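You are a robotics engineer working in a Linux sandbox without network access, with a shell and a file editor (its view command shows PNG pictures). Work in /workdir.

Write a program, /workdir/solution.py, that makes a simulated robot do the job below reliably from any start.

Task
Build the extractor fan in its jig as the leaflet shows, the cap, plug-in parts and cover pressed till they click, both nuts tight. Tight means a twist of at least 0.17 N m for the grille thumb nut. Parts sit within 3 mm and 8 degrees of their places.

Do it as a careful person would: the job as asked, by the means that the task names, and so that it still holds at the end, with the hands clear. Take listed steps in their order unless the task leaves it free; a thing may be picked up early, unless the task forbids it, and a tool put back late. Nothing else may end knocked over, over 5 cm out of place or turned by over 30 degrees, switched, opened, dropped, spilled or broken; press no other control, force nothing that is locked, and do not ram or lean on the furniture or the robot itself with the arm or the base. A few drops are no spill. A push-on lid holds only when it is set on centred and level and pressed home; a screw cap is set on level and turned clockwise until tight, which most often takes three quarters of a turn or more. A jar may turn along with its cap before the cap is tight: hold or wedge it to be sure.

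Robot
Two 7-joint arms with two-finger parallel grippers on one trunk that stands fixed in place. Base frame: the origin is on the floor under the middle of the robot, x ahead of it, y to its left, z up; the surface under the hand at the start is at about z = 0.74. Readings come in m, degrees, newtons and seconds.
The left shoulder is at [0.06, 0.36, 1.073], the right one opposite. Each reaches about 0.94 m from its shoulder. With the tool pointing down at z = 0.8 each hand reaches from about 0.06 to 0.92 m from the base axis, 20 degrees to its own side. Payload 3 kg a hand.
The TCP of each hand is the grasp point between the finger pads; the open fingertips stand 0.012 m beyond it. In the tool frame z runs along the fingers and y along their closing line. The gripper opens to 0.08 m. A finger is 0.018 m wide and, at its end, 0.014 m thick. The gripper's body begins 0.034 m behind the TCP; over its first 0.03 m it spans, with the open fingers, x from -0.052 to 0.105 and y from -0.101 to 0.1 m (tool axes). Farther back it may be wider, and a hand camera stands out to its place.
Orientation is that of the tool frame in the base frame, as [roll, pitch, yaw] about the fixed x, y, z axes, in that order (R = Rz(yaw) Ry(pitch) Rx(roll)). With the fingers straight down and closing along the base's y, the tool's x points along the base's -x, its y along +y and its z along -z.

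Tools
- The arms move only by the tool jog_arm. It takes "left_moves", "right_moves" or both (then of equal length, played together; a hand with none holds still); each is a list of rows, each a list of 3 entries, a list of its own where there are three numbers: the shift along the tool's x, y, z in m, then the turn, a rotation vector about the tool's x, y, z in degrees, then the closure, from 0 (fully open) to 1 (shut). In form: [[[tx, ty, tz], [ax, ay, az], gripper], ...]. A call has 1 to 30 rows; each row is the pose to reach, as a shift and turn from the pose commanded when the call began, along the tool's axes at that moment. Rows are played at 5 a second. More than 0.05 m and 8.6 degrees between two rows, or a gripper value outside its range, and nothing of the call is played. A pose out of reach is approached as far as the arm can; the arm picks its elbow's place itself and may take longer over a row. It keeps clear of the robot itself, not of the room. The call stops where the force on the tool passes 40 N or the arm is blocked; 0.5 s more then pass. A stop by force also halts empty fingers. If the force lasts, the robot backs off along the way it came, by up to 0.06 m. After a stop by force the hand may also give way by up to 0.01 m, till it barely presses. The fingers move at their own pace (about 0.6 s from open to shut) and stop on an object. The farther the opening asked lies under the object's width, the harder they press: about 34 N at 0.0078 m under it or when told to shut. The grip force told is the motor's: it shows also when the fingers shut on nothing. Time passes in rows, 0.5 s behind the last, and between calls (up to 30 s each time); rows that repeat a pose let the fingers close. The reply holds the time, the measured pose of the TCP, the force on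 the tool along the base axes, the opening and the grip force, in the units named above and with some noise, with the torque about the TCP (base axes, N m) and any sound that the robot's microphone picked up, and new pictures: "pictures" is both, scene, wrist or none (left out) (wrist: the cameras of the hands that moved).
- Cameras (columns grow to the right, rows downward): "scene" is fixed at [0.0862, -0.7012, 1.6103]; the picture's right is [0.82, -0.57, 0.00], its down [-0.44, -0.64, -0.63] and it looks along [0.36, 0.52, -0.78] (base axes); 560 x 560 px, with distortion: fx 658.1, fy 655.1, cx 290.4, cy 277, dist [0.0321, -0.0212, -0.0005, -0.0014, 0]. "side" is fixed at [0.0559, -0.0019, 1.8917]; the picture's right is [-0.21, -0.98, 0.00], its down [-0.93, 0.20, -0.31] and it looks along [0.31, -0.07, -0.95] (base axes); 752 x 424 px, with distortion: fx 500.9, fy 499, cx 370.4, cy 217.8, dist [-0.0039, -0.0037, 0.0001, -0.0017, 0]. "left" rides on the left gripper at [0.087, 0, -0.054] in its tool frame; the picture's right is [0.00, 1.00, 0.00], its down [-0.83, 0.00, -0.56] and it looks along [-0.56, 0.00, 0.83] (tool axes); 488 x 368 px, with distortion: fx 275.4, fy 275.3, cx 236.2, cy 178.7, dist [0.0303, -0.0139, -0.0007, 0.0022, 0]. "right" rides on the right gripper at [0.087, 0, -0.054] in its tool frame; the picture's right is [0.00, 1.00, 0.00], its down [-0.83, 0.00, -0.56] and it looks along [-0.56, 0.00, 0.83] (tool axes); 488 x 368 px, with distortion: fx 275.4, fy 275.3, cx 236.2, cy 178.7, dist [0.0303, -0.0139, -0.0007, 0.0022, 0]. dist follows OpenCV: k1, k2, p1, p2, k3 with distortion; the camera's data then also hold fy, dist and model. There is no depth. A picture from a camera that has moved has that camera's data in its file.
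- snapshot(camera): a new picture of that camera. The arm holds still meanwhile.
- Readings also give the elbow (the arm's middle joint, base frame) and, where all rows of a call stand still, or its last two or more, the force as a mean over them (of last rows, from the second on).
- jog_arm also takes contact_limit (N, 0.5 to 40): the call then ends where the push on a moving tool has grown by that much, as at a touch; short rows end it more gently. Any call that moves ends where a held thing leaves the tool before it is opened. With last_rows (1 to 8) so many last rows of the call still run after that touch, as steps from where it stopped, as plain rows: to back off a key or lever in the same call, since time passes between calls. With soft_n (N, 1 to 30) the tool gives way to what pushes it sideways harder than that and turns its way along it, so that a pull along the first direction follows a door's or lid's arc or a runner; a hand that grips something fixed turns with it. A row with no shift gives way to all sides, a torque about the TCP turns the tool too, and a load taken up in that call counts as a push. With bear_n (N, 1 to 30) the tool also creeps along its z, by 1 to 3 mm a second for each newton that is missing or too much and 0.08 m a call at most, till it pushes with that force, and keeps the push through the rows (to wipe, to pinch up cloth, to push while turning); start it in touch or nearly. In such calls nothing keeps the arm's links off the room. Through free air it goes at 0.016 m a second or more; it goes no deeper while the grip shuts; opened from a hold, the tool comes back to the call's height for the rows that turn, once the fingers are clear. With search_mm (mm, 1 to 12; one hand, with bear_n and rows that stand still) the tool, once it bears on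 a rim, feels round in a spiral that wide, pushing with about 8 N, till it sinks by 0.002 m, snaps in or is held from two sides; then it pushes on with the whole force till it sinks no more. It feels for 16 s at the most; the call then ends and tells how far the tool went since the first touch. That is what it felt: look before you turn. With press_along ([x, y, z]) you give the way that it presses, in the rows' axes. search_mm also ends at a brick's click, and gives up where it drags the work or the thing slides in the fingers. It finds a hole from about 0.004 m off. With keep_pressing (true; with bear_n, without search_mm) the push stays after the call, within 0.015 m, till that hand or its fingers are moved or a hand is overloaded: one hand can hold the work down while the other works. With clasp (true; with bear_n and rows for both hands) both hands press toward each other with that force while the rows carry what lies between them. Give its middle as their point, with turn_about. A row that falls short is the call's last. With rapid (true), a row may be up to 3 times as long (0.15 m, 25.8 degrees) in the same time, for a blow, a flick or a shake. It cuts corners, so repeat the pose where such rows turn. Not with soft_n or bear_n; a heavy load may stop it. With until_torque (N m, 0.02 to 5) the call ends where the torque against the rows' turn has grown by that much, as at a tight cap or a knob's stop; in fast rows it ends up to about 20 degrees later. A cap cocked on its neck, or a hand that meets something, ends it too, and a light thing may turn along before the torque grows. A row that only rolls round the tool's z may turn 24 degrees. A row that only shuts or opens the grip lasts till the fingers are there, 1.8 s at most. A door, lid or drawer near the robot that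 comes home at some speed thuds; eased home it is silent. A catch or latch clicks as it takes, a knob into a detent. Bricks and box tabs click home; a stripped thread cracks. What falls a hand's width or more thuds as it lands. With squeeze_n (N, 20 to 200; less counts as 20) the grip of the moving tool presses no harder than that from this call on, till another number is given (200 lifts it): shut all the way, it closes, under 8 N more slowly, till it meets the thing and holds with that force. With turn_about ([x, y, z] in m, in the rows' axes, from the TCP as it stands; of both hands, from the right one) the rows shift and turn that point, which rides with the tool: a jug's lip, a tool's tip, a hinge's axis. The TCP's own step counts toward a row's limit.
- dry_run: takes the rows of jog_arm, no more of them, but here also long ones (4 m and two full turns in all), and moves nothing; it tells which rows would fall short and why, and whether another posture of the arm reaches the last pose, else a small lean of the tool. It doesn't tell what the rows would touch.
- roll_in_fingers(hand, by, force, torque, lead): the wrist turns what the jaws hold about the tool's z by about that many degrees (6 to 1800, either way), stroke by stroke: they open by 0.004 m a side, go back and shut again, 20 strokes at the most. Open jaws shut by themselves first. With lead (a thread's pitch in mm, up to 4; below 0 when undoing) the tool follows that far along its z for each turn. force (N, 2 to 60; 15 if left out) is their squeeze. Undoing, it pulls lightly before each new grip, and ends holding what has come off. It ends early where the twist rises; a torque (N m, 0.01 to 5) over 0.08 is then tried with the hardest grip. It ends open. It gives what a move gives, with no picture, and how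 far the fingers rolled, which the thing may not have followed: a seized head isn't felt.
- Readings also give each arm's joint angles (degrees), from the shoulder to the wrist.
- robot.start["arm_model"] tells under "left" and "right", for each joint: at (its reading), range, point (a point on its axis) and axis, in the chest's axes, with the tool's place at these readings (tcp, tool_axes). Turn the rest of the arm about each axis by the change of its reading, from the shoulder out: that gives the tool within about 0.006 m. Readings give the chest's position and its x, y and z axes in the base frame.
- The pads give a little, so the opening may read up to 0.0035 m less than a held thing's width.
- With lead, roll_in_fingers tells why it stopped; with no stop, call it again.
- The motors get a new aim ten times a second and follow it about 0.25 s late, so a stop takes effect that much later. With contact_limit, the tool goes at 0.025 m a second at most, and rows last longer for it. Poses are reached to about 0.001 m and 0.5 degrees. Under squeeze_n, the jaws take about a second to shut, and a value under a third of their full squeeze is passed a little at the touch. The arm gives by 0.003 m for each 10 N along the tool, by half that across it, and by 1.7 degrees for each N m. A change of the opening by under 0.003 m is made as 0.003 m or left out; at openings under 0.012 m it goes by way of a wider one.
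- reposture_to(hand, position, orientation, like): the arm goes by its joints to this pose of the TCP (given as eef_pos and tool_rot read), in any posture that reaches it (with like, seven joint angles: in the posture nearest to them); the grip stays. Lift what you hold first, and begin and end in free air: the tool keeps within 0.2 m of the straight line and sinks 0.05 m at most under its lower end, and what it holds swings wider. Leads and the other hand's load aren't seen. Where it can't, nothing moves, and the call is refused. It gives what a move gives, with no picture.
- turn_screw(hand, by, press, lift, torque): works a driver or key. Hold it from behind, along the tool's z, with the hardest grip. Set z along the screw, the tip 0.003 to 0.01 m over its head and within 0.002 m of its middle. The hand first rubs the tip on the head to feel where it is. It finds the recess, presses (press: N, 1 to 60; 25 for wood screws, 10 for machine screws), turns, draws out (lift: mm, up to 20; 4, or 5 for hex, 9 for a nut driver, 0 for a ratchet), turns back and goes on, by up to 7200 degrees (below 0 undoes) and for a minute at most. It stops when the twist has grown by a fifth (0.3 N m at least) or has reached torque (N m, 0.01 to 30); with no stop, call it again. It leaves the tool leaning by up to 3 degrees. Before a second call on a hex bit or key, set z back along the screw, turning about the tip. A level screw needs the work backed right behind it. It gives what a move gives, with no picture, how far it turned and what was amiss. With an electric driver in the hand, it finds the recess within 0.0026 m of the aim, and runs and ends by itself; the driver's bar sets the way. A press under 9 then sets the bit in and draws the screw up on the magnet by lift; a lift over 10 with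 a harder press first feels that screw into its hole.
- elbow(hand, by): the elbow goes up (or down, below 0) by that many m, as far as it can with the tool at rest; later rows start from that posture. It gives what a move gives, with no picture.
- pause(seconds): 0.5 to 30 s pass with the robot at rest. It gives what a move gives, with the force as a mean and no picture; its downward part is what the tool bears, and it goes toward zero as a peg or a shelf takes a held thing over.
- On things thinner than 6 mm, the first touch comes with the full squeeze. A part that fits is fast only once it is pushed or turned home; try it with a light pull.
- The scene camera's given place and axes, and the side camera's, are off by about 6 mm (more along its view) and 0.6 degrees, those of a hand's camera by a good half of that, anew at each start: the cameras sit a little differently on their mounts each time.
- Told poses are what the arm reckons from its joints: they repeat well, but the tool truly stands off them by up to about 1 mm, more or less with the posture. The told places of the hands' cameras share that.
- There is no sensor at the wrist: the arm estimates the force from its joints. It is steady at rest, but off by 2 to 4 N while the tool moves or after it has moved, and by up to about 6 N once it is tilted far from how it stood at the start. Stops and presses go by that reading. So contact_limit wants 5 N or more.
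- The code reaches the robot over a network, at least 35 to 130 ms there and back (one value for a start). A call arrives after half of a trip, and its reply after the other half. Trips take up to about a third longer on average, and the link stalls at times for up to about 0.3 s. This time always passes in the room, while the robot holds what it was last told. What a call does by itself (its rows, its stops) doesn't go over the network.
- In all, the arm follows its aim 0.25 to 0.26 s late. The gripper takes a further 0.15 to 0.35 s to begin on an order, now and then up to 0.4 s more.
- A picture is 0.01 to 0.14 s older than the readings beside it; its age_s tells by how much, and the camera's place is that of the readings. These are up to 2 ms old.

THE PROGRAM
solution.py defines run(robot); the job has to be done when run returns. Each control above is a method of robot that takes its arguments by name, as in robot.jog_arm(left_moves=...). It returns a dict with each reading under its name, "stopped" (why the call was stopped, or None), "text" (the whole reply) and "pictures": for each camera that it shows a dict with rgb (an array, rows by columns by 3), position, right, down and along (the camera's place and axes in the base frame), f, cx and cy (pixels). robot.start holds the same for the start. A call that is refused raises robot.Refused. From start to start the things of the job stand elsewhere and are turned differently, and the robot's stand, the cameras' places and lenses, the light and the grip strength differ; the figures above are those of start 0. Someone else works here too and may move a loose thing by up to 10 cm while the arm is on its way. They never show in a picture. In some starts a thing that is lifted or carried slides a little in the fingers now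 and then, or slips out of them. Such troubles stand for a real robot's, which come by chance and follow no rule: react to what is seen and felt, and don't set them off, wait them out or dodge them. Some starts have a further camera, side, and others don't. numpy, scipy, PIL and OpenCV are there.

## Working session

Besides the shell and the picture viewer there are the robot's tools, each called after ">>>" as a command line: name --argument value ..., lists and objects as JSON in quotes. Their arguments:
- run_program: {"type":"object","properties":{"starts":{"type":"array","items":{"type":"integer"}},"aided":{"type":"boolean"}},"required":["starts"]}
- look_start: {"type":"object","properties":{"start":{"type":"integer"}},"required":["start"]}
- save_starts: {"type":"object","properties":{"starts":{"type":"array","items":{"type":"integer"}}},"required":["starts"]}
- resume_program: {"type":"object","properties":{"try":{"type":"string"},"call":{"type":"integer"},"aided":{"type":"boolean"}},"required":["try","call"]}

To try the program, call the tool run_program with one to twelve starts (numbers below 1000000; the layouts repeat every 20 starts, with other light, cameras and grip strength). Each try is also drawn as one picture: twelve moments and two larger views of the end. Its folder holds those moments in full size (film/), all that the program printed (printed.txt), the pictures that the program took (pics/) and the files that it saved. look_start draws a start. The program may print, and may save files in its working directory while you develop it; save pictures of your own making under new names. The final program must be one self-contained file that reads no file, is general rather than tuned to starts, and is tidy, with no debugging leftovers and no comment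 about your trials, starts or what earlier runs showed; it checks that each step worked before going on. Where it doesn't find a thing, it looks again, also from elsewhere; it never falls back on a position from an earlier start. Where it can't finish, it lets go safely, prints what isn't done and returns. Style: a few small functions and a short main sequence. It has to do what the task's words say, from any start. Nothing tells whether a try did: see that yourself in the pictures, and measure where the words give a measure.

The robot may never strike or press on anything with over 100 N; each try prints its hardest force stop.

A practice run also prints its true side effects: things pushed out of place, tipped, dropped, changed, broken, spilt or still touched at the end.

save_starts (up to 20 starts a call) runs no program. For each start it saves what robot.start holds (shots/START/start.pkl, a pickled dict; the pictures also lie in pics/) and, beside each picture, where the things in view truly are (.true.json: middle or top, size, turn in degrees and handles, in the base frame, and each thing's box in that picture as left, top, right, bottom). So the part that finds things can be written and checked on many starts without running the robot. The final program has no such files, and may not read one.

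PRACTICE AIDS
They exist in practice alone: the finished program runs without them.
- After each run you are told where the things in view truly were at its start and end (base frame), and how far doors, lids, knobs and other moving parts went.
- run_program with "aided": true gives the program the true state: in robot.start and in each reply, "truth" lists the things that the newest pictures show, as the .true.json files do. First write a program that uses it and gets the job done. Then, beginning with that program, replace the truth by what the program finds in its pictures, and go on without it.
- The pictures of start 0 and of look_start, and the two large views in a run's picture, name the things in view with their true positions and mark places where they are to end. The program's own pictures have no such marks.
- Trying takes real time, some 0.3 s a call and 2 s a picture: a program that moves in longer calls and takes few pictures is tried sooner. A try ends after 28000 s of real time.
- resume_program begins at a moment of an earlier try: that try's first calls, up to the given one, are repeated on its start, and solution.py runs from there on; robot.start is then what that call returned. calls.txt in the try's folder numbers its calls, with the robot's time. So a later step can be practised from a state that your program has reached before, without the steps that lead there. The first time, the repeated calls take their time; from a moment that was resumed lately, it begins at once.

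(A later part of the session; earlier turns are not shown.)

View /workdir/dev/v/a.png

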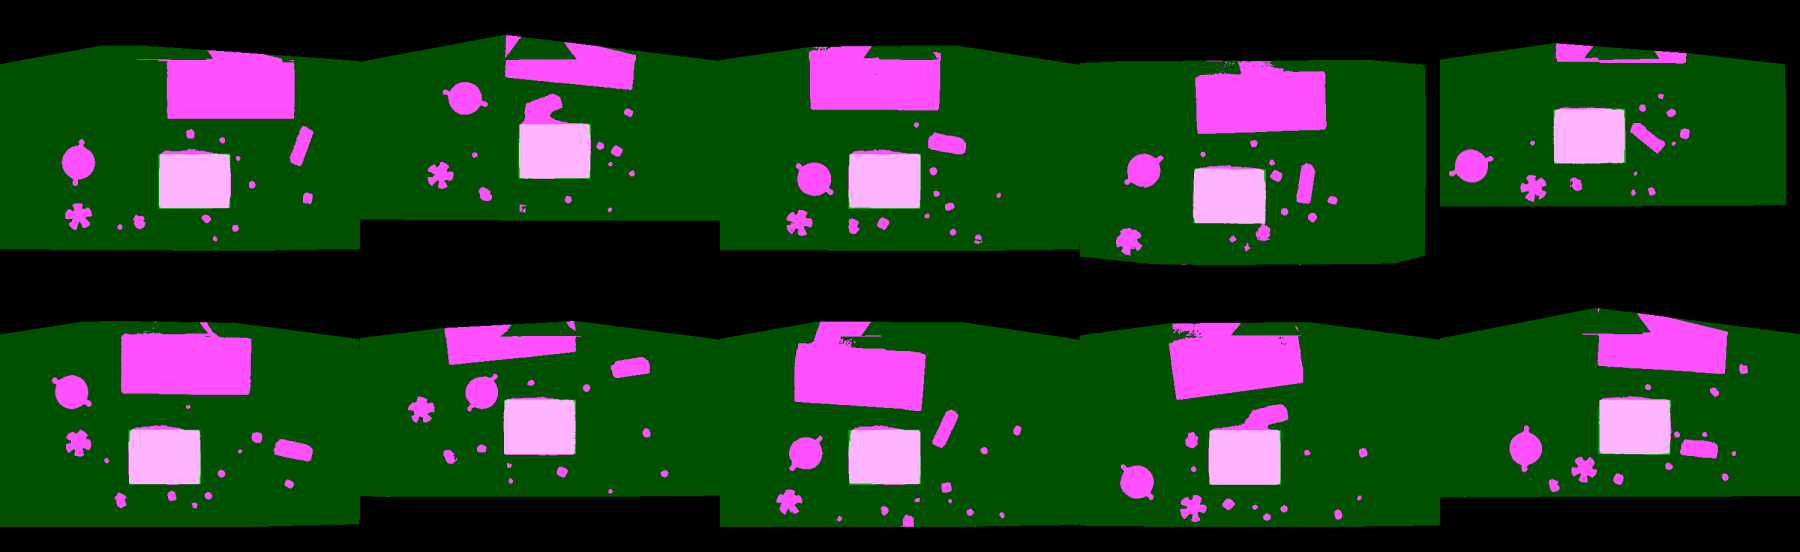

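```bash
cd /workdir && ls -la . src dev && cat src/a_geometry.py src/b_models.py
```

```text
.:
total 40
drwxr-xr-x  8 agent agent 4096 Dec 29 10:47 .
drwxr-xr-x 22 root  root  4096 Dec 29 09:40 ..
drwxr-xr-x  3 agent agent 4096 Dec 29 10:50 dev
drwxr-xr-x  2 agent agent 4096 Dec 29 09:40 pics
drwxr-xr-x 29 agent agent 4096 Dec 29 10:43 runs
drwxr-xr-x 22 agent agent 4096 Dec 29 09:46 shots
-rw-r--r--  1 agent agent 6079 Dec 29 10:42 solution.py
drwxr-xr-x  2 agent agent 4096 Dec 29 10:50 src
drwxr-xr-x  3 agent agent 4096 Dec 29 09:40 start0

dev:
total 128
drwxr-xr-x 3 agent agent 4096 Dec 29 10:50 .
drwxr-xr-x 8 agent agent 4096 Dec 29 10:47 ..
-rw-r--r-- 1 agent agent 2550 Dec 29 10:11 aid.py
-rw-r--r-- 1 agent agent 2309 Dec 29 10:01 base.py
-rw-r--r-- 1 agent agent 1170 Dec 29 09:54 cam.py
-rw-r--r-- 1 agent agent 2524 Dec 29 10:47 d1.py
-rw-r--r-- 1 agent agent 1380 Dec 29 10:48 d2.py
-rw-r--r-- 1 agent agent 3176 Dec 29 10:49 d3.py
-rw-r--r-- 1 agent agent 3643 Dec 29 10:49 d3b.py
-rw-r--r-- 1 agent agent 2221 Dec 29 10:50 d4.py
-rw-r--r-- 1 agent agent  703 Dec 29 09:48 e1.py
-rw-r--r-- 1 agent agent  924 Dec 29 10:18 e10.py
-rw-r--r-- 1 agent agent  274 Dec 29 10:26 e11.py
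-rw-r--r-- 1 agent agent 1220 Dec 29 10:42 e12.py
-rw-r--r-- 1 agent agent 1926 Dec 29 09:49 e2.py
-rw-r--r-- 1 agent agent 1255 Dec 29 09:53 e3.py
-rw-r--r-- 1 agent agent  905 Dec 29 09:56 e4.py
-rw-r--r-- 1 agent agent 1082 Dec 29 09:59 e5.py
-rw-r--r-- 1 agent agent  382 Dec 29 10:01 e6.py
-rw-r--r-- 1 agent agent 1862 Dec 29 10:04 e7.py
-rw-r--r-- 1 agent agent 1037 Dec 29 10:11 e8.py
-rw-r--r-- 1 agent agent  907 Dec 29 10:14 e9.py
-rw-r--r-- 1 agent agent 5875 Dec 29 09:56 fit.py
-rw-r--r-- 1 agent agent 2303 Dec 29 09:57 g1.py
-rw-r--r-- 1 agent agent 1584 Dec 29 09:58 g2.py
-rw-r--r-- 1 agent agent 1444 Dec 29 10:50 lib.py
-rw-r--r-- 1 agent agent  971 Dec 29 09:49 mont.py
-rw-r--r-- 1 agent agent  748 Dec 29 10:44 s1.py
-rw-r--r-- 1 agent agent 1112 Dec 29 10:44 s2.py
-rw-r--r-- 1 agent agent  236 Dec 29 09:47 truth.py
drwxr-xr-x 2 agent agent 4096 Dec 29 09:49 v

src:
total 36
drwxr-xr-x 2 agent agent 4096 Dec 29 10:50 .
drwxr-xr-x 8 agent agent 4096 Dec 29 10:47 ..
-rw-r--r-- 1 agent agent 2307 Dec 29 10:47 a_geometry.py
-rw-r--r-- 1 agent agent 5242 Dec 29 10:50 b_models.py
-rw-r--r-- 1 agent agent 8096 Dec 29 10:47 c_vision.py
-rw-r--r-- 1 agent agent 5744 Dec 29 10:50 d_search.py
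"""Builds the extractor fan in its jig, in the order of the leaflet.

The hand cameras find the housing and the parts by fitting the outlines of simple models to
their pictures. The hands move over a height map of what was found, and each part is measured
in the fingers, set in, pressed or screwed home and then gauged.
"""
from collections import namedtuple
from dataclasses import dataclass
from itertools import product

import cv2
import numpy as np
from numpy.linalg import inv, norm
from scipy.spatial.transform import Rotation

MM = 0.001
TABLE = 0.74


class Setback(Exception):
    """A step went wrong in a way that looking again and retrying may mend."""


class Stuck(Exception):
    """The job cannot go on."""


# ---------------------------------------------------------------- poses and shapes

def pose(position=(0, 0, 0), roll=0.0, pitch=0.0, yaw=0.0):
    T = np.eye(4)
    T[:3, :3] = Rotation.from_euler("xyz", [roll, pitch, yaw], degrees=True).as_matrix()
    T[:3, 3] = position
    return T


def shift(x=0.0, y=0.0, z=0.0):
    return pose((x, y, z))


def nudged(T, x):
    """T shifted by x[:3] and turned about its origin by x[3:] (degrees), in the outer axes."""
    T = T.copy()
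    T[:3, :3] = Rotation.from_rotvec(x[3:6], degrees=True).as_matrix() @ T[:3, :3]
    T[:3, 3] += x[:3]
    return T


def carry(T, points):
    return np.asarray(points) @ T[:3, :3].T + T[:3, 3]


def heading(v):
    return np.degrees(np.arctan2(v[1], v[0]))


def wrap(angle, period=360):
    return (angle + period / 2) % period - period / 2


def cylinder(r, *heights, x=0, y=0):
    """Corner points in metres, from sizes in millimetres; one height gives a flat disc."""
    a = np.linspace(0, 2 * np.pi, 24 if r < 15 else 60, endpoint=False)
    return MM * np.array([(x + r * c, y + r * s, z) for z in heights for c, s in zip(np.cos(a), np.sin(a))])


def box(a, b, *heights, x=0, y=0):
    return MM * np.array([(x + i * a / 2, y + j * b / 2, z) for z in heights for i in (-1, 1) for j in (-1, 1)])


# A convex piece of a model. Its outline is lighter or darker inside than outside (tone), or just
# differs, or is not looked for. It hides the outlines of pieces on its own or a lower layer.
Shape = namedtuple("Shape", "points tone layer")
LIGHT, DARK, DIFFERS, UNSEEN = 1, -1, 0, None


# ---------------------------------------------------------------- the fan, the leaflet and the hand

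@dataclass(eq=False)
class Kind:
    """A kind of part, modelled as fitted, with its foot at the origin. Lengths are in millimetres."""
    name: str
    shapes: list
    tint: tuple          # log red and blue over green, and log brightness over the table's
    seats: list          # its foot's places in the housing's frame
    entry: float         # how far over its seat it may first touch
    grip: tuple          # the TCP's height over its foot, and its width there
    push: float          # newtons with which it is pressed home
    clicks: bool = False
    bore: float = 0      # the fingertips straddle so much when they press on its top
    period: float = 0    # the turn in degrees after which it is the same again; 0 if round
    lettered: bool = False

    @property
    def points(self):
        return np.concatenate([shape.points for shape in self.shapes])

    @property
    def size(self):
        return np.ptp(self.points, axis=0)


def place(x, y, z, yaw=0):
    return pose(MM * np.array([x, y, z]), yaw=yaw)


def plug_in(name, depth, width, tint, x):
    return Kind(name, [Shape(box(depth - 0.2, width - 0.2, 0, 23.8), DIFFERS, 0)], tint, [place(x, -69, 0)], 6.5,
                (24, width), 30, clicks=True, period=90 if depth == width else 180, lettered=True)


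# The housing's frame lies in the middle of its plate, with the row of sockets along x at -y.
PLATE = 73 * MM
STUDS = [(49, -24), (-49, 74)]
HOUSING = [Shape(box(144, 200, 3, 6.7), LIGHT, 0),
           Shape(cylinder(47.85, 0, y=25), DARK, 1),
           Shape(cylinder(12.3, 0, 9.3, x=14.1, y=-69), DARK, 1),
           *[Shape(box(a + 6.6, b + 6.6, 0, 6.5, x=x, y=-69), DARK, 1) for a, b, x in ((16, 24, -45), (16, 16, -16), (14, 26, 45.1))],
           *[Shape(cylinder(3, 0, 50, x=x, y=y), DIFFERS, 2) for x, y in STUDS]]
JIG = [Shape(points, UNSEEN, -1) for points in (box(180, 238, -73, -63), box(170, 92, -73, 7), box(102, 228, -73, 7), box(146, 202, -73, 7))]
LEAFLET = [Shape(np.r_[box(0, 420, 0), box(0, 420, 0, 265, x=190)], DIFFERS, 0)]

MOTOR = Kind("motor", [Shape(cylinder(19.8, 1, 35.5), DIFFERS, 0), Shape(cylinder(20.1, 36), DIFFERS, 1), Shape(cylinder(3, 36, 70), DIFFERS, 2)],
             (0, -0.1, -0.2), [place(0, 25, -51)], 17, (60, 6), 12)
IMPELLER = Kind("impeller", [Shape(cylinder(43, 2, 15), UNSEEN, 0), Shape(cylinder(14.8, 24.6), DIFFERS, 1), Shape(cylinder(3.3, 25.2), DARK, 2)],
                (-0.7, 0.4, -0.4), [place(0, 25, -15.5)], 34.5, (29.5, 28), 30, bore=9)
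CAP = Kind("shaft cap", [Shape(np.r_[cylinder(9.6, 0), cylinder(9.9, 9.3), cylinder(8.4, 12.3), cylinder(5, 14)], DARK, 0)],
           (0, -0.1, -1.3), [place(0, 25, 10)], 9, (15, 19), 30, clicks=True)
SENSOR = plug_in("damp sensor", 16, 16, (0.1, -1, 0.5), -16)
TIMER = plug_in("timer module", 16, 24, (-0.5, -0.6, 0), -45)
TERMINAL = plug_in("terminal block", 14, 26, (0.6, -0.6, 0), 45.1)
CAPACITOR = Kind("capacitor", [Shape(cylinder(8.7, 0, 26.3), DIFFERS, 0), Shape(cylinder(7, 27), LIGHT, 1)],
                 (0.1, 0.3, -0.5), [place(14.1, -69, 0)], 9.3, (27, 17), 30)
COVER = Kind("wiring cover", [Shape(box(119.5, 39.6, 0, 32), DIFFERS, 0), Shape(box(119.5, 39.6, 32), DIFFERS, 1)],
             (0, 0, 0.1), [place(0, -69, 0)], 27, (27, 40), 30, clicks=True, period=180)
SPACER = Kind("spacer", [Shape(cylinder(7.7, 0, 30), DARK, 0)],
              (0, -0.1, -1.3), [place(x, y, 0) for x, y in STUDS], 50, (33, 14.5), 8, bore=8)
GRILLE = Kind("grille", [Shape(cylinder(55, 0, 4.7), LIGHT, 0), Shape(cylinder(17, 17.2), DIFFERS, 1),
                         *[Shape(cylinder(8.9, 0, 4.7, x=x), LIGHT, 0) for x in (69.3, -69.3)],
                         *[Shape(cylinder(3.6, 4.7, x=x), DARK, 1) for x in (69.3, -69.3)]],
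              (0, -0.1, 0.5), [place(0, 25, 30, yaw=-45)], 20, (19.5, 33), 8, period=180)
NUT = Kind("thumb nut", [Shape(np.r_[cylinder(6, 0), cylinder(12.1, 4.5, 13)], DIFFERS, 0), Shape(cylinder(12.2, 13.4), DIFFERS, 1),
                         Shape(cylinder(3.4, 14), DARK, 2)],
           (0, -0.1, 0.3), [place(x, y, 35) for x, y in STUDS], 15, (15.5, 24), 6)
KINDS = [MOTOR, IMPELLER, CAP, SENSOR, TIMER, TERMINAL, CAPACITOR, COVER, SPACER, GRILLE, NUT]


def fingers(width):
    """What the fingers hide from their camera, in the tool's frame."""
    half = width / MM / 2
    return [Shape(points, UNSEEN, 0) for s in (1, -1) for points in (
        box(19, 16, -9, 12.5, y=s * (half + 7.5)), np.r_[box(19, 10, -5, y=s * (half + 11)), box(24, 22, -26, -45, y=s * (half + 17))])]


@dataclass(eq=False)
class Thing:
    kind: Kind
    pose: np.ndarray

    @property
    def body(self):
        return self.pose, self.kind.shapes

    @property
    def middle(self):
        return carry(self.pose, [0, 0, self.kind.size[2] / 2])

    @property
    def upright(self):
        return self.pose[2, 2] > 0.9


def resting(kind, turn, spot, table):
    """A thing, turned as given, that rests on the table with its middle over the spot."""
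    thing = Thing(kind, turn.copy())
    thing.pose[:3, 3] += [*(spot[:2] - thing.middle[:2]), table - carry(thing.pose, kind.points)[:, 2].min()]
    return thing
```

```bash
cd /workdir && cat src/c_vision.py src/d_search.py
```

```text
# ---------------------------------------------------------------- pictures

class View:
    """A picture from a hand camera, with the hand's pose at that moment."""

    def __init__(self, picture, arm):
        self.arm, self.tool, self.fingers = arm, arm.pose, fingers(arm.width)
        self.told = shift(*picture["position"])
        self.told[:3, :3] = Rotation.from_matrix(np.c_[picture["right"], picture["down"], picture["along"]]).as_matrix()
        self.focal = np.array([picture["f"], picture.get("fy", picture["f"])])
        self.centre = np.array([picture["cx"], picture["cy"]])
        self.distortion = picture.get("dist", [0] * 5)
        self.image = cv2.GaussianBlur(picture["rgb"].astype("f4"), (0, 0), 0.7)
        self.size = np.array(self.image.shape[1::-1])

    @property
    def camera(self):
        return self.told @ self.arm.mount

    def project(self, local):
        """Pixels of points given in the camera's own frame."""
        x, y = np.moveaxis(local[..., :2] / np.maximum(local[..., 2:], 0.01), -1, 0)
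        k1, k2, p1, p2, k3 = self.distortion
        r = np.minimum(x * x + y * y, 1.5)
        gain = 1 + r * (k1 + r * (k2 + r * k3)) + 2 * (p1 * np.clip(y, -1, 1) + p2 * np.clip(x, -1, 1))
        return self.centre + self.focal * np.stack([x * gain + p2 * r, y * gain + p1 * r], -1)

    def pixels(self, points):
        return self.project(carry(inv(self.camera), points))

    def mask(self, T, shapes, corner=(0, 0), size=None):
        """The pixels that the shapes cover, in the whole picture or in a window of it."""
        mask = np.zeros((self.size if size is None else size)[::-1], "u1")
        for shape in shapes:
            outline = np.clip(self.pixels(carry(T, shape.points)) - corner, -9999, 9999)
            cv2.fillConvexPoly(mask, cv2.convexHull(np.int32(outline * 16)), 1, shift=4)
        return mask > 0

    def sample(self, image, points):
        """Values of an image of this view at a grid of places; NaN outside the picture."""
        at = self.pixels(points).astype("f4")
        return cv2.remap(image, at[..., 0], at[..., 1], cv2.INTER_LINEAR, borderValue=(np.nan,) * 4)

    def features(self):
        """Per pixel: how surely it isn't teal table, its log red and blue tint, its log brightness."""
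        r, g, b = np.moveaxis(self.image, 2, 0)
        teal = (g - r > 0.15 * g + 3) & (np.abs(b - 0.88 * g) < 0.15 * g)
        red, blue, green = (np.median(v[teal]) for v in (r / (g + 1), b / (g + 1), g))
        around = cv2.medianBlur(g.astype("u1"), 31)
        signs = (r - g * (1 + red) / 2 + 3, np.abs(b - g * blue) - 0.2 * g - 3, np.minimum(0.45 * around, 0.33 * green) - g)
        solid = np.clip(0.5 + np.max(signs, 0) / (4 + 0.08 * g), 0, 1)
        out = np.dstack([solid, np.log((r + 4) / (g + 4)), np.log((b + 4) / (g + 4)), np.log((g + 4) / green)])
        out[self.mask(self.tool, self.fingers)] = np.nan
        return out.astype("f4")


def outline_marks(view, bodies):
    """Points along the visible outlines of bodies, each a (pose in the camera's frame, shapes).

    A row holds the body's number, the point in the body's frame, the outward normal in the
    picture and the tone. A later body hides an earlier one.
    """
    pieces = []
    for number, (T, shapes) in enumerate(bodies):
        for shape in shapes:
            local = carry(T, shape.points)
            depth = np.maximum(local[:, 2], 0.01)
            flat = local[:, :2] / depth[:, None] * view.focal
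            hull = cv2.convexHull(flat.astype("f4"), returnPoints=False)[:, 0]
            sides = np.roll(flat[hull], -1, 0) - flat[hull]
            lengths = norm(sides, axis=1) + 1e-9
            normals = sides[:, ::-1] * [1, -1] / lengths[:, None]
            pieces.append(((number, shape.layer), shape, hull, flat[hull], sides, lengths, normals, depth))
    rows = [np.zeros((0, 7))]
    for piece in pieces:
        rank, shape, hull, corners, sides, lengths, normals, depth = piece
        if shape.tone is UNSEEN:
            continue
        run = np.r_[0, np.cumsum(lengths)]
        along = np.arange(1.5, run[-1], max(3.0, run[-1] / 400))
        side = np.searchsorted(run, along) - 1
        t = (along - run[side]) / lengths[side]
        at = corners[side] + t[:, None] * sides[side]
        shown = (np.abs(at + view.centre - view.size / 2) < view.size / 2 - 8).all(1)
        for other in pieces:
            if other is not piece and other[0] >= rank:
                shown &= (at @ other[6].T - (other[3] * other[6]).sum(1)).max(1) > 2
        a, b = hull[side], np.roll(hull, -1)[side]
        t = (t * depth[a] / (t * depth[a] + (1 - t) * depth[b]))[:, None]
        points = shape.points[a] * (1 - t) + shape.points[b] * t
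        rows.append(np.c_[np.full(len(t), rank[0]), points, normals[side], np.full(len(t), shape.tone)][shown])
    return np.concatenate(rows)


def mark_pixels(view, bodies, marks):
    T = np.array([T for T, _ in bodies])[marks[:, 0].astype(int)]
    return view.project(np.einsum("nij,nj->ni", T[:, :3, :3], marks[:, 1:4]) + T[:, :3, 3])


def nearest_edges(view, at, marks, reach):
    """For each mark, the pixel of the best edge within reach along its normal, and a weight."""
    if not len(marks):
        return at, np.zeros(0)
    normals, tone = marks[:, 4:6], marks[:, 6:]
    steps = np.arange(-reach - 1, reach + 1.1, 0.5)
    profile = 0
    for k in (-1, 0, 1):
        line = (at + k * normals[:, ::-1] * [1, -1])[:, None] + steps[:, None] * normals[:, None]
        profile += cv2.remap(view.image, line.astype("f4"), None, cv2.INTER_CUBIC, borderMode=cv2.BORDER_REPLICATE) / 3
    drop = profile[:, :-2] - profile[:, 2:]
    drop = np.where(tone == DIFFERS, np.sqrt((drop ** 2).mean(2)), tone * drop[..., 1:].mean(2))
    before, here, after, steps = drop[:, :-2], drop[:, 1:-1], drop[:, 2:], steps[2:-2]
    peaks = here * ((here >= before) & (here > after))
    best = np.arange(len(at)), np.argmax(peaks * np.exp(-0.5 * (steps / reach) ** 2), 1)
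    bend = np.minimum(before[best] - 2 * here[best] + after[best], -1e-6)
    offset = steps[best[1]] + np.clip(0.25 * (before[best] - after[best]) / bend, -0.25, 0.25)
    return at + offset[:, None] * normals, np.clip((peaks[best] - 1.5) / 5, 0, 1)


def fit_outlines(scenes, spread, reaches=(8, 5, 3, 2, 2)):
    """Finds the x, near zero within its spread, at which scenes(x) lie best on the pictures' edges.

    scenes(x) gives (view, bodies) pairs. Returns x and each body's share of outline on an edge.
    """
    spread = np.array(spread, float)
    free = np.diag(spread)[spread > 0]
    x = np.zeros(len(spread))
    for reach in reaches:
        found = []
        for view, bodies in scenes(x):
            marks = outline_marks(view, bodies)
            found.append((marks, *nearest_edges(view, mark_pixels(view, bodies, marks), marks, reach)))

        def misses(x):
            return np.concatenate([((mark_pixels(view, bodies, marks) - edges) * marks[:, 4:6]).sum(1)
                                   for (view, bodies), (marks, edges, _) in zip(scenes(x), found)])

        strength, miss = np.concatenate([f[2] for f in found]), misses(x)
        slope = np.stack([(misses(x + 0.01 * f) - miss) / 0.01 for f in free], 1)
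        step = np.zeros(len(free))
        for scale in np.geomspace(reach, max(0.5, reach / 5), 8):
            weighted = slope.T * strength / (1 + ((miss + slope @ step) / scale) ** 2) ** 2
            step = -np.linalg.solve(weighted @ slope + np.eye(len(free)), weighted @ miss + x[spread > 0] / spread[spread > 0])
        x += step @ free
    hit = (np.abs(misses(x)) < 1.2) & (strength > 0.2)
    owner = np.concatenate([f[0][:, 0] for f in found])
    return x, [hit[owner == k].sum() / max(10, (owner == k).sum()) for k in range(len(bodies))]


def seen_from(view, bodies, mount=np.zeros(6)):
    """The scene of a view: the bodies, given in the base frame, and the fingers before them."""
    back = inv(view.camera @ nudged(np.eye(4), mount))
    return view, [(back @ T, shapes) for T, shapes in [*bodies, (view.tool, view.fingers)]]


# ---------------------------------------------------------------- finding things

CELL = 2 * MM
GRID = np.stack(np.meshgrid(np.arange(0, 1.3, CELL), np.arange(-0.9, 0.9, CELL)), -1)


def cells(points):
    """Column and row in the maps of the table."""
    return (np.asarray(points)[..., :2] - GRID[0, 0]) / CELL


def paint(canvas, points, value):
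    cv2.fillConvexPoly(canvas, cv2.convexHull(np.int32(cells(points) * 16)), value, shift=4)
    return canvas


def grown(image, radius):
    return cv2.dilate(image, cv2.getStructuringElement(cv2.MORPH_ELLIPSE, (2 * round(radius) + 1,) * 2))


def level_maps(views, images, height):
    """The images as they show the level at that height, from above."""
    points = np.dstack([GRID, np.full(GRID.shape[:2], height)])
    return np.array([view.sample(image, points) for view, image in zip(views, images)])


def spot_housing(views):
    """The rough pose of the housing, by matching its pattern of light and dark from above."""
    maps = level_maps(views, [view.features()[..., 3] for view in views], TABLE + PLATE)
    light = np.nansum(np.clip(maps, -1, 1), 0) / np.maximum(np.isfinite(maps).sum(0), 1)
    light = cv2.resize(light.astype("f4"), None, fx=0.5, fy=0.5, interpolation=cv2.INTER_AREA)
    matches = []
    for yaw in range(0, 360, 4):
        pattern = np.zeros((140, 140), "f4")
        for shape in HOUSING[:-2]:
            paint(pattern, carry(pose([*GRID[0, 0] + 69.5 * CELL, 0], yaw=yaw), shape.points), max(shape.tone, 0))
        pattern = cv2.resize(pattern, (70, 70), interpolation=cv2.INTER_AREA)
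        _, score, _, corner = cv2.minMaxLoc(cv2.matchTemplate(light, pattern - pattern.mean(), cv2.TM_CCORR))
        matches.append((score, yaw, corner))
    _, yaw, corner = max(matches)
    return pose([*GRID[0, 0] + (2 * np.array(corner) + 69.5) * CELL, TABLE + PLATE], yaw=yaw)


def carve(views, features, height):
    """Maps of where every view sees something at that height, and of the table's extent."""
    maps = level_maps(views, [f[..., 0] for f in features], height)
    count = np.isfinite(maps).sum(0)
    lowest = np.sort(np.nan_to_num(maps, nan=1), 0)
    solid = np.where(count > 3, (lowest[0] + lowest[1]) / 2, lowest[0]) > 0.5
    _, labels, stats, _ = cv2.connectedComponentsWithStats(cv2.erode(np.uint8(~solid), np.ones((5, 5))))
    table = paint(np.zeros(solid.shape, "u1"), GRID[labels == 1 + np.argmax(stats[1:, 4])], 1) > 0
    return solid & table & (count > 0), table


def patches(solid):
    """The places covered by each connected patch of a map, the largest first."""
    solid = cv2.morphologyEx(np.uint8(solid), cv2.MORPH_OPEN, np.ones((3, 3)))
    _, labels, stats, _ = cv2.connectedComponentsWithStats(solid)
    return [GRID[labels == k] for k in 1 + np.argsort(-stats[1:, 4])]


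def spot_leaflet(patch):
    """The leaflet's pose, from the straight front edge of its patch."""
    fronts = []
    for yaw in np.arange(-60, 60, 0.5):
        local = patch @ pose(yaw=yaw)[:2, :2]
        front = local[local[:, 0] < np.percentile(local[:, 0], 1) + 0.01]
        fronts.append((np.ptp(front[:, 1]) - front[:, 0].std(), len(front), yaw, front))
    _, _, yaw, front = max(fronts, key=lambda f: f[1])
    return pose(yaw=yaw) @ shift(front[:, 0].min(), (front[:, 1].min() + front[:, 1].max()) / 2, TABLE)


def likeness(thing, views, features):
    """How well a thing's silhouette and tint agree with the views: about 1 at best."""
    inner, outer = [np.zeros((0, 4))], [np.zeros(0)]
    for view, feature in zip(views, features):
        at = view.pixels(carry(thing.pose, thing.kind.points))
        low, high = np.clip([at.min(0) - 8, at.max(0) + 9], 0, view.size).astype(int)
        if (high - low > 12).all():
            window = feature[low[1]:high[1], low[0]:high[0]]
            inside = view.mask(*thing.body, low, high - low)
            band = (grown(np.uint8(inside), 4) > 0) & ~inside
            inner.append(window[inside & np.isfinite(window[..., 0])])
            outer.append(window[band & np.isfinite(window[..., 0]), 0])
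    inner, outer = np.concatenate(inner), np.concatenate(outer)
    if min(len(inner), len(outer)) < 20:
        return -1
    tint = np.median(inner[:, 1:], 0)
    likeness.last = inner[:, 0].mean(), outer.mean(), tint
    return inner[:, 0].mean() - outer.mean() - norm(np.maximum(np.abs(tint - thing.kind.tint) - [0.15, 0.15, 0.4], 0) * [1, 1, 0.4])


def guesses(kind, patch, table):
    """The ways in which a part of this kind could rest on a patch of that size."""
    rests = [pose()] if kind in (IMPELLER, GRILLE, COVER) else [pose(), pose(pitch=90)] + [pose(roll=90)] * kind.lettered
    for rest in rests:
        area = np.prod(np.ptp(carry(rest, kind.points), axis=0)[:2]) / CELL ** 2
        if 0.2 < len(patch) / area < 2.5:
            turns = range(0, 360, 15) if rest[2, 2] < 0.5 and not kind.lettered else range(0, 180, 10) if kind.period else [0]
            yield from (resting(kind, pose(yaw=yaw) @ rest, patch.mean(0), table) for yaw in turns)


def name_parts(found, wanted, views, features, table):
    """Matches patches and wanted kinds, the surest match first."""
    matches = []
    for (k, patch), kind in product(enumerate(found), set(wanted)):
        rated = [(likeness(thing, views, features) + 0.04 * (thing.upright != kind.lettered), k, thing) for thing in guesses(kind, patch, table)]
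        matches += sorted(rated, key=lambda m: m[0])[-1:]
    things, wanted, taken = [], list(wanted), set()
    for score, k, thing in sorted(matches, key=lambda m: -m[0]):
        if score > 0.15 and thing.kind in wanted and k not in taken:
            things.append(thing)
            wanted.remove(thing.kind)
            taken.add(k)
    return things
```

```bash
cd /workdir && cat dev/lib.py dev/d4.py dev/base.py dev/aid.py dev/e12.py; cat mont.py dev/mont.py 2>/dev/null
```

```text
import sys,pickle,glob,types,time
for f in sorted(glob.glob('/workdir/src/[a-y]_*.py')): exec(compile(open(f).read(),f,'exec'))
from mont import mont
np.set_printoptions(precision=2,suppress=True,linewidth=220)
ARMS={s:types.SimpleNamespace(mount=np.eye(4),side=s) for s in ('left','right')}
def load(f):
    p=pickle.load(open(f,'rb')); a=ARMS[p['side']]; a.pose=shift(*p['tcp']); a.pose[:3,:3]=p['R']; a.width=p['width']
    if 'mount' in p: a.mount=p['mount']
    v=View(p,a); v.pic=p; v.name=f; return v
def draw(view,bodies,z=3,crop=None,only=None):
    im=cv2.resize((255*(view.pic['rgb']/255.)**.65).astype('u1'),None,fx=z,fy=z,interpolation=cv2.INTER_CUBIC)
    m=outline_marks(view,bodies); at=mark_pixels(view,bodies,m); e,w=nearest_edges(view,at,m,2)
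    for u,q,s in zip(at,e,w):
        cv2.circle(im,tuple(int(round(c)) for c in (u+.5)*z-.5),1 if z>2 else 0,(0,255,0) if norm(u-q)<1.2 and s>.2 else (255,0,0),-1)
    if crop:
        if only is not None: at=at[m[:,0]==only]
        c=((at.min(0)+at.max(0))/2*z).astype(int); im=cv2.getRectSubPix(im,(crop,crop),(float(c[0]),float(c[1])))
    return im
NAMES={'motor':'fan motor','impeller':'fan impeller','spacer':'grille spacer','grille':'fan grille','thumb nut':'grille thumb nut'}
def tname(k): return NAMES.get(k.name,k.name)
def truths(V):
    T={}
    for v in V:
        for t in v.pic['truth']: T[(t['name'],tuple(np.round(t['centre'],2)))]=t
    return list(T.values())
from lib import *
def prep(st,run='016'):
    for a in ARMS.values(): a.mount=np.eye(4)
    V=[load(f) for f in sorted(glob.glob(f'../runs/{run}_start{st}/S_*.pkl'))]; T=truths(V)
    c=[t for t in T if t['name']=='fan housing'][0]['centre']
    H0=spot_housing(V); e0=(H0[:2,3]-c[:2])*1e3,heading(H0[:,0])
    for side in ('left','right'):
        a=ARMS[side]; H=H0
        for U,re in (([v for v in V if v.arm is a],(10,7,5,3,2)),([load(f) for f in sorted(glob.glob(f'../runs/{run}_start{st}/C_{side}*.pkl'))],(14,10,7,5,3,2,2))):
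            x,q=fit_outlines(lambda x:[seen_from(v,[(nudged(H,x[:6]),HOUSING)],x[6:]) for v in U],[.004,.004,.0007,0,0,2,.003,.003,.007,.3,.3,.3],re)
            a.mount=a.mount@nudged(np.eye(4),x[6:]); H=nudged(H,x[:6])
    return V,T,H,(e0,q[0])
if __name__=='__main__':
  ims=[]; stats={}
  for st in map(int,sys.argv[2:]):
    t0=time.time(); V,T,H,e=prep(st,sys.argv[1]); F=[v.features() for v in V]
    solid,table=carve(V,F,TABLE+.009)
    jig=np.zeros(solid.shape,'u1')
    for s in JIG: paint(jig,carry(H,s.points),1)
    P=patches(solid&(grown(jig,3)==0)); L=spot_leaflet(P[0])
    lt=[t for t in T if 'leaflet' in t['name']]
    for v,f in zip(V,F): f[v.mask(H,JIG+HOUSING)|v.mask(L,LEAFLET)]=np.nan
    things=name_parts(P[1:],[k for k in KINDS for _ in k.seats],V,F,TABLE)
    out=[]
    for th in things:
        c=min([t for t in T if t['name']==tname(th.kind)],key=lambda t:norm(th.middle[:2]-t['centre'][:2])); err=norm(th.middle[:2]-c['centre'][:2])*1e3
        s=likeness(th,V,F); i,o,tint=likeness.last
        if err<8: stats.setdefault(th.kind.name,[]).append([*tint,i,o,s,err])
        if err>3.5 or th.upright==th.kind.lettered: out.append('%s err %.0f up %d s %.2f'%(th.kind.name,err,th.upright,s))
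    print(st,'%.0fs'%(time.time()-t0),e[0][0],'%.0f q%.2f'%(e[0][1],e[1]),'leaflet',(carry(L,[.0965,0,0])[:2]-lt[0]['centre'][:2])*1e3 if lt else None,'%.1f'%(heading(L[:,0])-90-lt[0]['yaw'] if lt else 0),len(P),len(things),out)
    ims.append(np.dstack([solid*255,table*80+jig*100,solid*255]).astype('u1')[::-1,::-1].transpose(1,0,2)[100:560,150:750].copy())
  mont(ims,5,'v/a.png',.6)
  for k,v in stats.items(): print('%-15s'%k,len(v),np.min(v,0),np.max(v,0))
import numpy as np, cv2, pickle
from scipy.spatial.transform import Rotation as Rot

DOWN = np.diag([-1.0, 1.0, -1.0])
def Rz(d): return Rot.from_euler('z', d, degrees=True).as_matrix()
def Ry(d): return Rot.from_euler('y', d, degrees=True).as_matrix()
def Rx(d): return Rot.from_euler('x', d, degrees=True).as_matrix()
CAM_P = np.array([0.087, 0, -0.054])

class Arm:
    def __init__(s, robot, side):
        s.robot, s.side, s.r = robot, side, robot.start
        s.grip = float(np.clip(1 - s.width / 0.08, 0, 1))
        if s.r[side + '_finger_force'] > 5: s.grip = 1.0
        s.sync()
    def sync(s):
        s.cp, s.cR = s.p, s.R
    @property
    def p(s): return np.array(s.r[s.side + '_eef_pos'])
    @property
    def R(s): return Rot.from_euler('xyz', s.r[s.side + '_tool_rot'], degrees=True).as_matrix()
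    @property
    def width(s): return s.r[s.side + '_width']
    @property
    def force(s): return np.array(s.r[s.side + '_ft_force'])
    def rows(s, p, R, step=0.045, turn=8.0, hold=0):
        d = s.cR.T @ (np.asarray(p) - s.cp)
        w = Rot.from_matrix(s.cR.T @ R).as_rotvec(degrees=True)
        n = max(1, int(np.ceil(max(np.linalg.norm(d) / step, np.linalg.norm(w) / turn))))
        return [[(d * min(1, k / n)).tolist(), (w * min(1, k / n)).tolist(), s.grip] for k in range(1, n + 1 + hold)]
    def jog(s, rows, **kw):
        s.r = s.robot.jog_arm(**{s.side + '_moves': rows}, **kw)
        if s.r['stopped'] or 'bear_n' in kw or 'soft_n' in kw: s.sync()
        else:
            s.cp = s.cp + s.cR @ np.array(rows[-1][0]); s.cR = s.cR @ Rot.from_rotvec(rows[-1][1], degrees=True).as_matrix()
        return s.r
    def go(s, p=None, R=None, grip=None, step=0.045, turn=8.0, hold=0, **kw):
        p = s.cp if p is None else np.asarray(p, float); R = s.cR if R is None else R
        if grip is not None: s.grip = grip
        while True:
            rows = s.rows(p, R, step, turn, hold)
            s.jog(rows[:30], **kw)
            pass
            if len(rows) <= 30 or s.r['stopped']: return s.r
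    def snap(s, name=None):
        r = s.robot.snapshot(camera=s.side)
        pic = r['pictures'][s.side]
        if name:
            pic = dict(pic, tcp=s.p, R=s.R, width=s.width, side=s.side)
            pickle.dump(pic, open(name + '.pkl', 'wb'))
        return pic
import json
LOG = open('log.txt', 'w')
def log(*a): print(*a, file=LOG); LOG.flush()
def extra(r):
    skip = ('left_', 'right_', 'chest', 'clock', 'truth', 'pictures', 'left joints', 'right joints', 'stops so far')
    return ' | '.join(l for l in r['text'].split('\n') if not l.startswith(skip))
def note(a, label):
    r = a.r; s = a.side
    log('%6.1f %-14s' % (r['clock'], label), np.round(a.p * 1000, 1), r[s + '_tool_rot'], 'w%.1f' % (a.width * 1000), 'g', r[s + '_finger_force'], 'F', r[s + '_ft_force'], 'T', r[s + '_torque'], extra(r))
def tool(yaw, pitch=0): return Rz(yaw) @ Ry(pitch) @ DOWN
def mv(a, p=None, R=None, w=None, fine=0, **kw):
    p = a.p if p is None else np.array(p, float); R = a.R if R is None else R
    g = None if w is None else 1 - w / 0.08
    for k in range(1 + fine):
        a.sync(); a.go(p, R, grip=g, **kw)
        if a.r['stopped'] or np.linalg.norm(a.p - p) < 0.0002: break
def still(a, n, **kw):
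    a.sync(); return a.jog([[[0, 0, 0], [0, 0, 0], a.grip]] * n, **kw)
def tell(a, *names, pic=None):
    r = a.robot.snapshot(camera=a.side)
    if pic: pickle.dump(dict(r['pictures'][a.side], tcp=a.p, R=a.R, width=a.width, side=a.side), open(pic + '.pkl', 'wb'))
    for t in r['truth']:
        if any(n in t['name'] for n in names): log('      TRUTH', t['name'], t['centre'], t['yaw'], t['tilt'], t['foot_top_z'])
def pick(a, xy, z, yaw, w, label, sq=200):
    mv(a, [*a.p[:2], 0.95]); mv(a, [*xy, 0.95], tool(yaw), w=0.08)
    mv(a, [*xy, z + 0.05], tool(yaw), hold=1); tell(a, pic=label + '_pre')
    mv(a, [*xy, z], tool(yaw), w=w, fine=1, step=0.015, hold=1); note(a, label + ' at')
    a.grip = 1; still(a, 3, squeeze_n=sq); note(a, label + ' grip'); tell(a, label, pic=label + '_grip')
    mv(a, [*xy, 0.95], tool(yaw), step=0.03); note(a, label + ' up')
def hover(a, xy, z, yaw, label):
    mv(a, [*xy, 0.95], tool(yaw)); mv(a, [*xy, z], tool(yaw), fine=2, step=0.02, hold=1); note(a, label + ' hover'); tell(a, label, pic=label + '_hover')
def release(a, w, label):
    a.grip = 1 - w / 0.08; still(a, 2); note(a, label + ' open')
    mv(a, a.p + [0, 0, 0.04], step=0.02, hold=1); tell(a, label, 'housing', pic=label + '_done')
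_jog = Arm.jog
def jog(s, rows, **kw):
    r = _jog(s, rows, **kw)
    e = extra(r)
    if e and 'changed by as much' not in e: log('      >>', r['clock'], e)
    return r
Arm.jog = jog
def probe(a, n, dz, label, stop=32):
    a.sync()
    for k in range(n):
        a.go(a.cp - [0, 0, dz], hold=1); note(a, label)
        if a.force[2] > stop or a.r['stopped']: break
def shot(a, cam, yaw, pitch, name):
    R = tool(yaw, pitch); p = np.array(cam) - R @ CAM_P
    a.sync(); a.go(p, R, hold=1, step=0.049, turn=8.5)
    r = a.robot.snapshot(camera=a.side)
    pickle.dump(dict(r['pictures'][a.side], tcp=a.p, R=a.R, width=a.width, side=a.side, truth=r['truth']), open(name + '.pkl', 'wb'))
    log(name, np.round((a.p - p) * 1000, 1), a.r[a.side + '_joint angles'], extra(a.r))
def run(robot):
    R_ = Arm(robot, 'right'); L_ = Arm(robot, 'left')
    H = np.array([t for t in robot.start['truth'] if t['name'] == 'fan housing'][0]['centre']); H[2] = 0.815
    L_.go([0.35, 0.55, 1.12], DOWN)
    for a, s in ((R_, -1), (L_, 1)):
        for k, (x, y, yaw) in enumerate(((0.36, 0.10, 0), (0.36, 0.38, 0), (0.56, 0.46, 90), (0.78, 0.38, 179), (0.78, 0.10, 179))):
            shot(a, [x, s * y, 1.15], -s * yaw, 18, 'S_%s_%d' % (a.side, k))
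        for k, (d, yaw, pitch) in enumerate(((0.22, 170, 30), (0.2, 135, 0), (0.2, 90, -15), (0.2, 45, 0), (0.2, 0, 0), (0.2, -50, 0))):
            R = tool(-s * yaw, pitch)
            shot(a, H - R @ np.array([-0.56, 0, 0.83]) * d, -s * yaw, pitch, 'C_%s_%d' % (a.side, k))
        a.go([*a.p[:2], 1.1], DOWN); a.go([0.35, 0.55 * s, 1.12], DOWN)
import sys,pickle,numpy as np,cv2
def load(f):
    if f.endswith('.pkl'): return pickle.load(open(f,'rb'))['rgb']
    return cv2.imread(f)[...,::-1]
def mont(ims,cols,out,scale=1,rot=False,labels=None):
    ims=[np.ascontiguousarray(i[::-1,::-1] if rot else i) for i in ims]
    ims=[cv2.resize(i,None,fx=scale,fy=scale,interpolation=cv2.INTER_CUBIC if scale>1 else cv2.INTER_AREA) for i in ims]
    h=max(i.shape[0] for i in ims);w=max(i.shape[1] for i in ims)
    M=np.zeros((h*((len(ims)+cols-1)//cols),w*cols,3),np.uint8)
    for k,i in enumerate(ims):
        if labels: cv2.putText(i,str(labels[k]),(3,14),0,0.45,(255,255,0),1,cv2.LINE_AA)
        M[(k//cols)*h:(k//cols)*h+i.shape[0],(k%cols)*w:(k%cols)*w+i.shape[1]]=i
    cv2.imwrite(out,M[...,::-1])
if __name__=='__main__':
    out,cols,scale,rot=sys.argv[1:5]
    fs=sys.argv[5:]
    mont([load(f) for f in fs],int(cols),'/workdir/dev/v/'+out+'.png',float(scale),int(rot),[f.split('/')[-1][:-4] for f in fs])
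```

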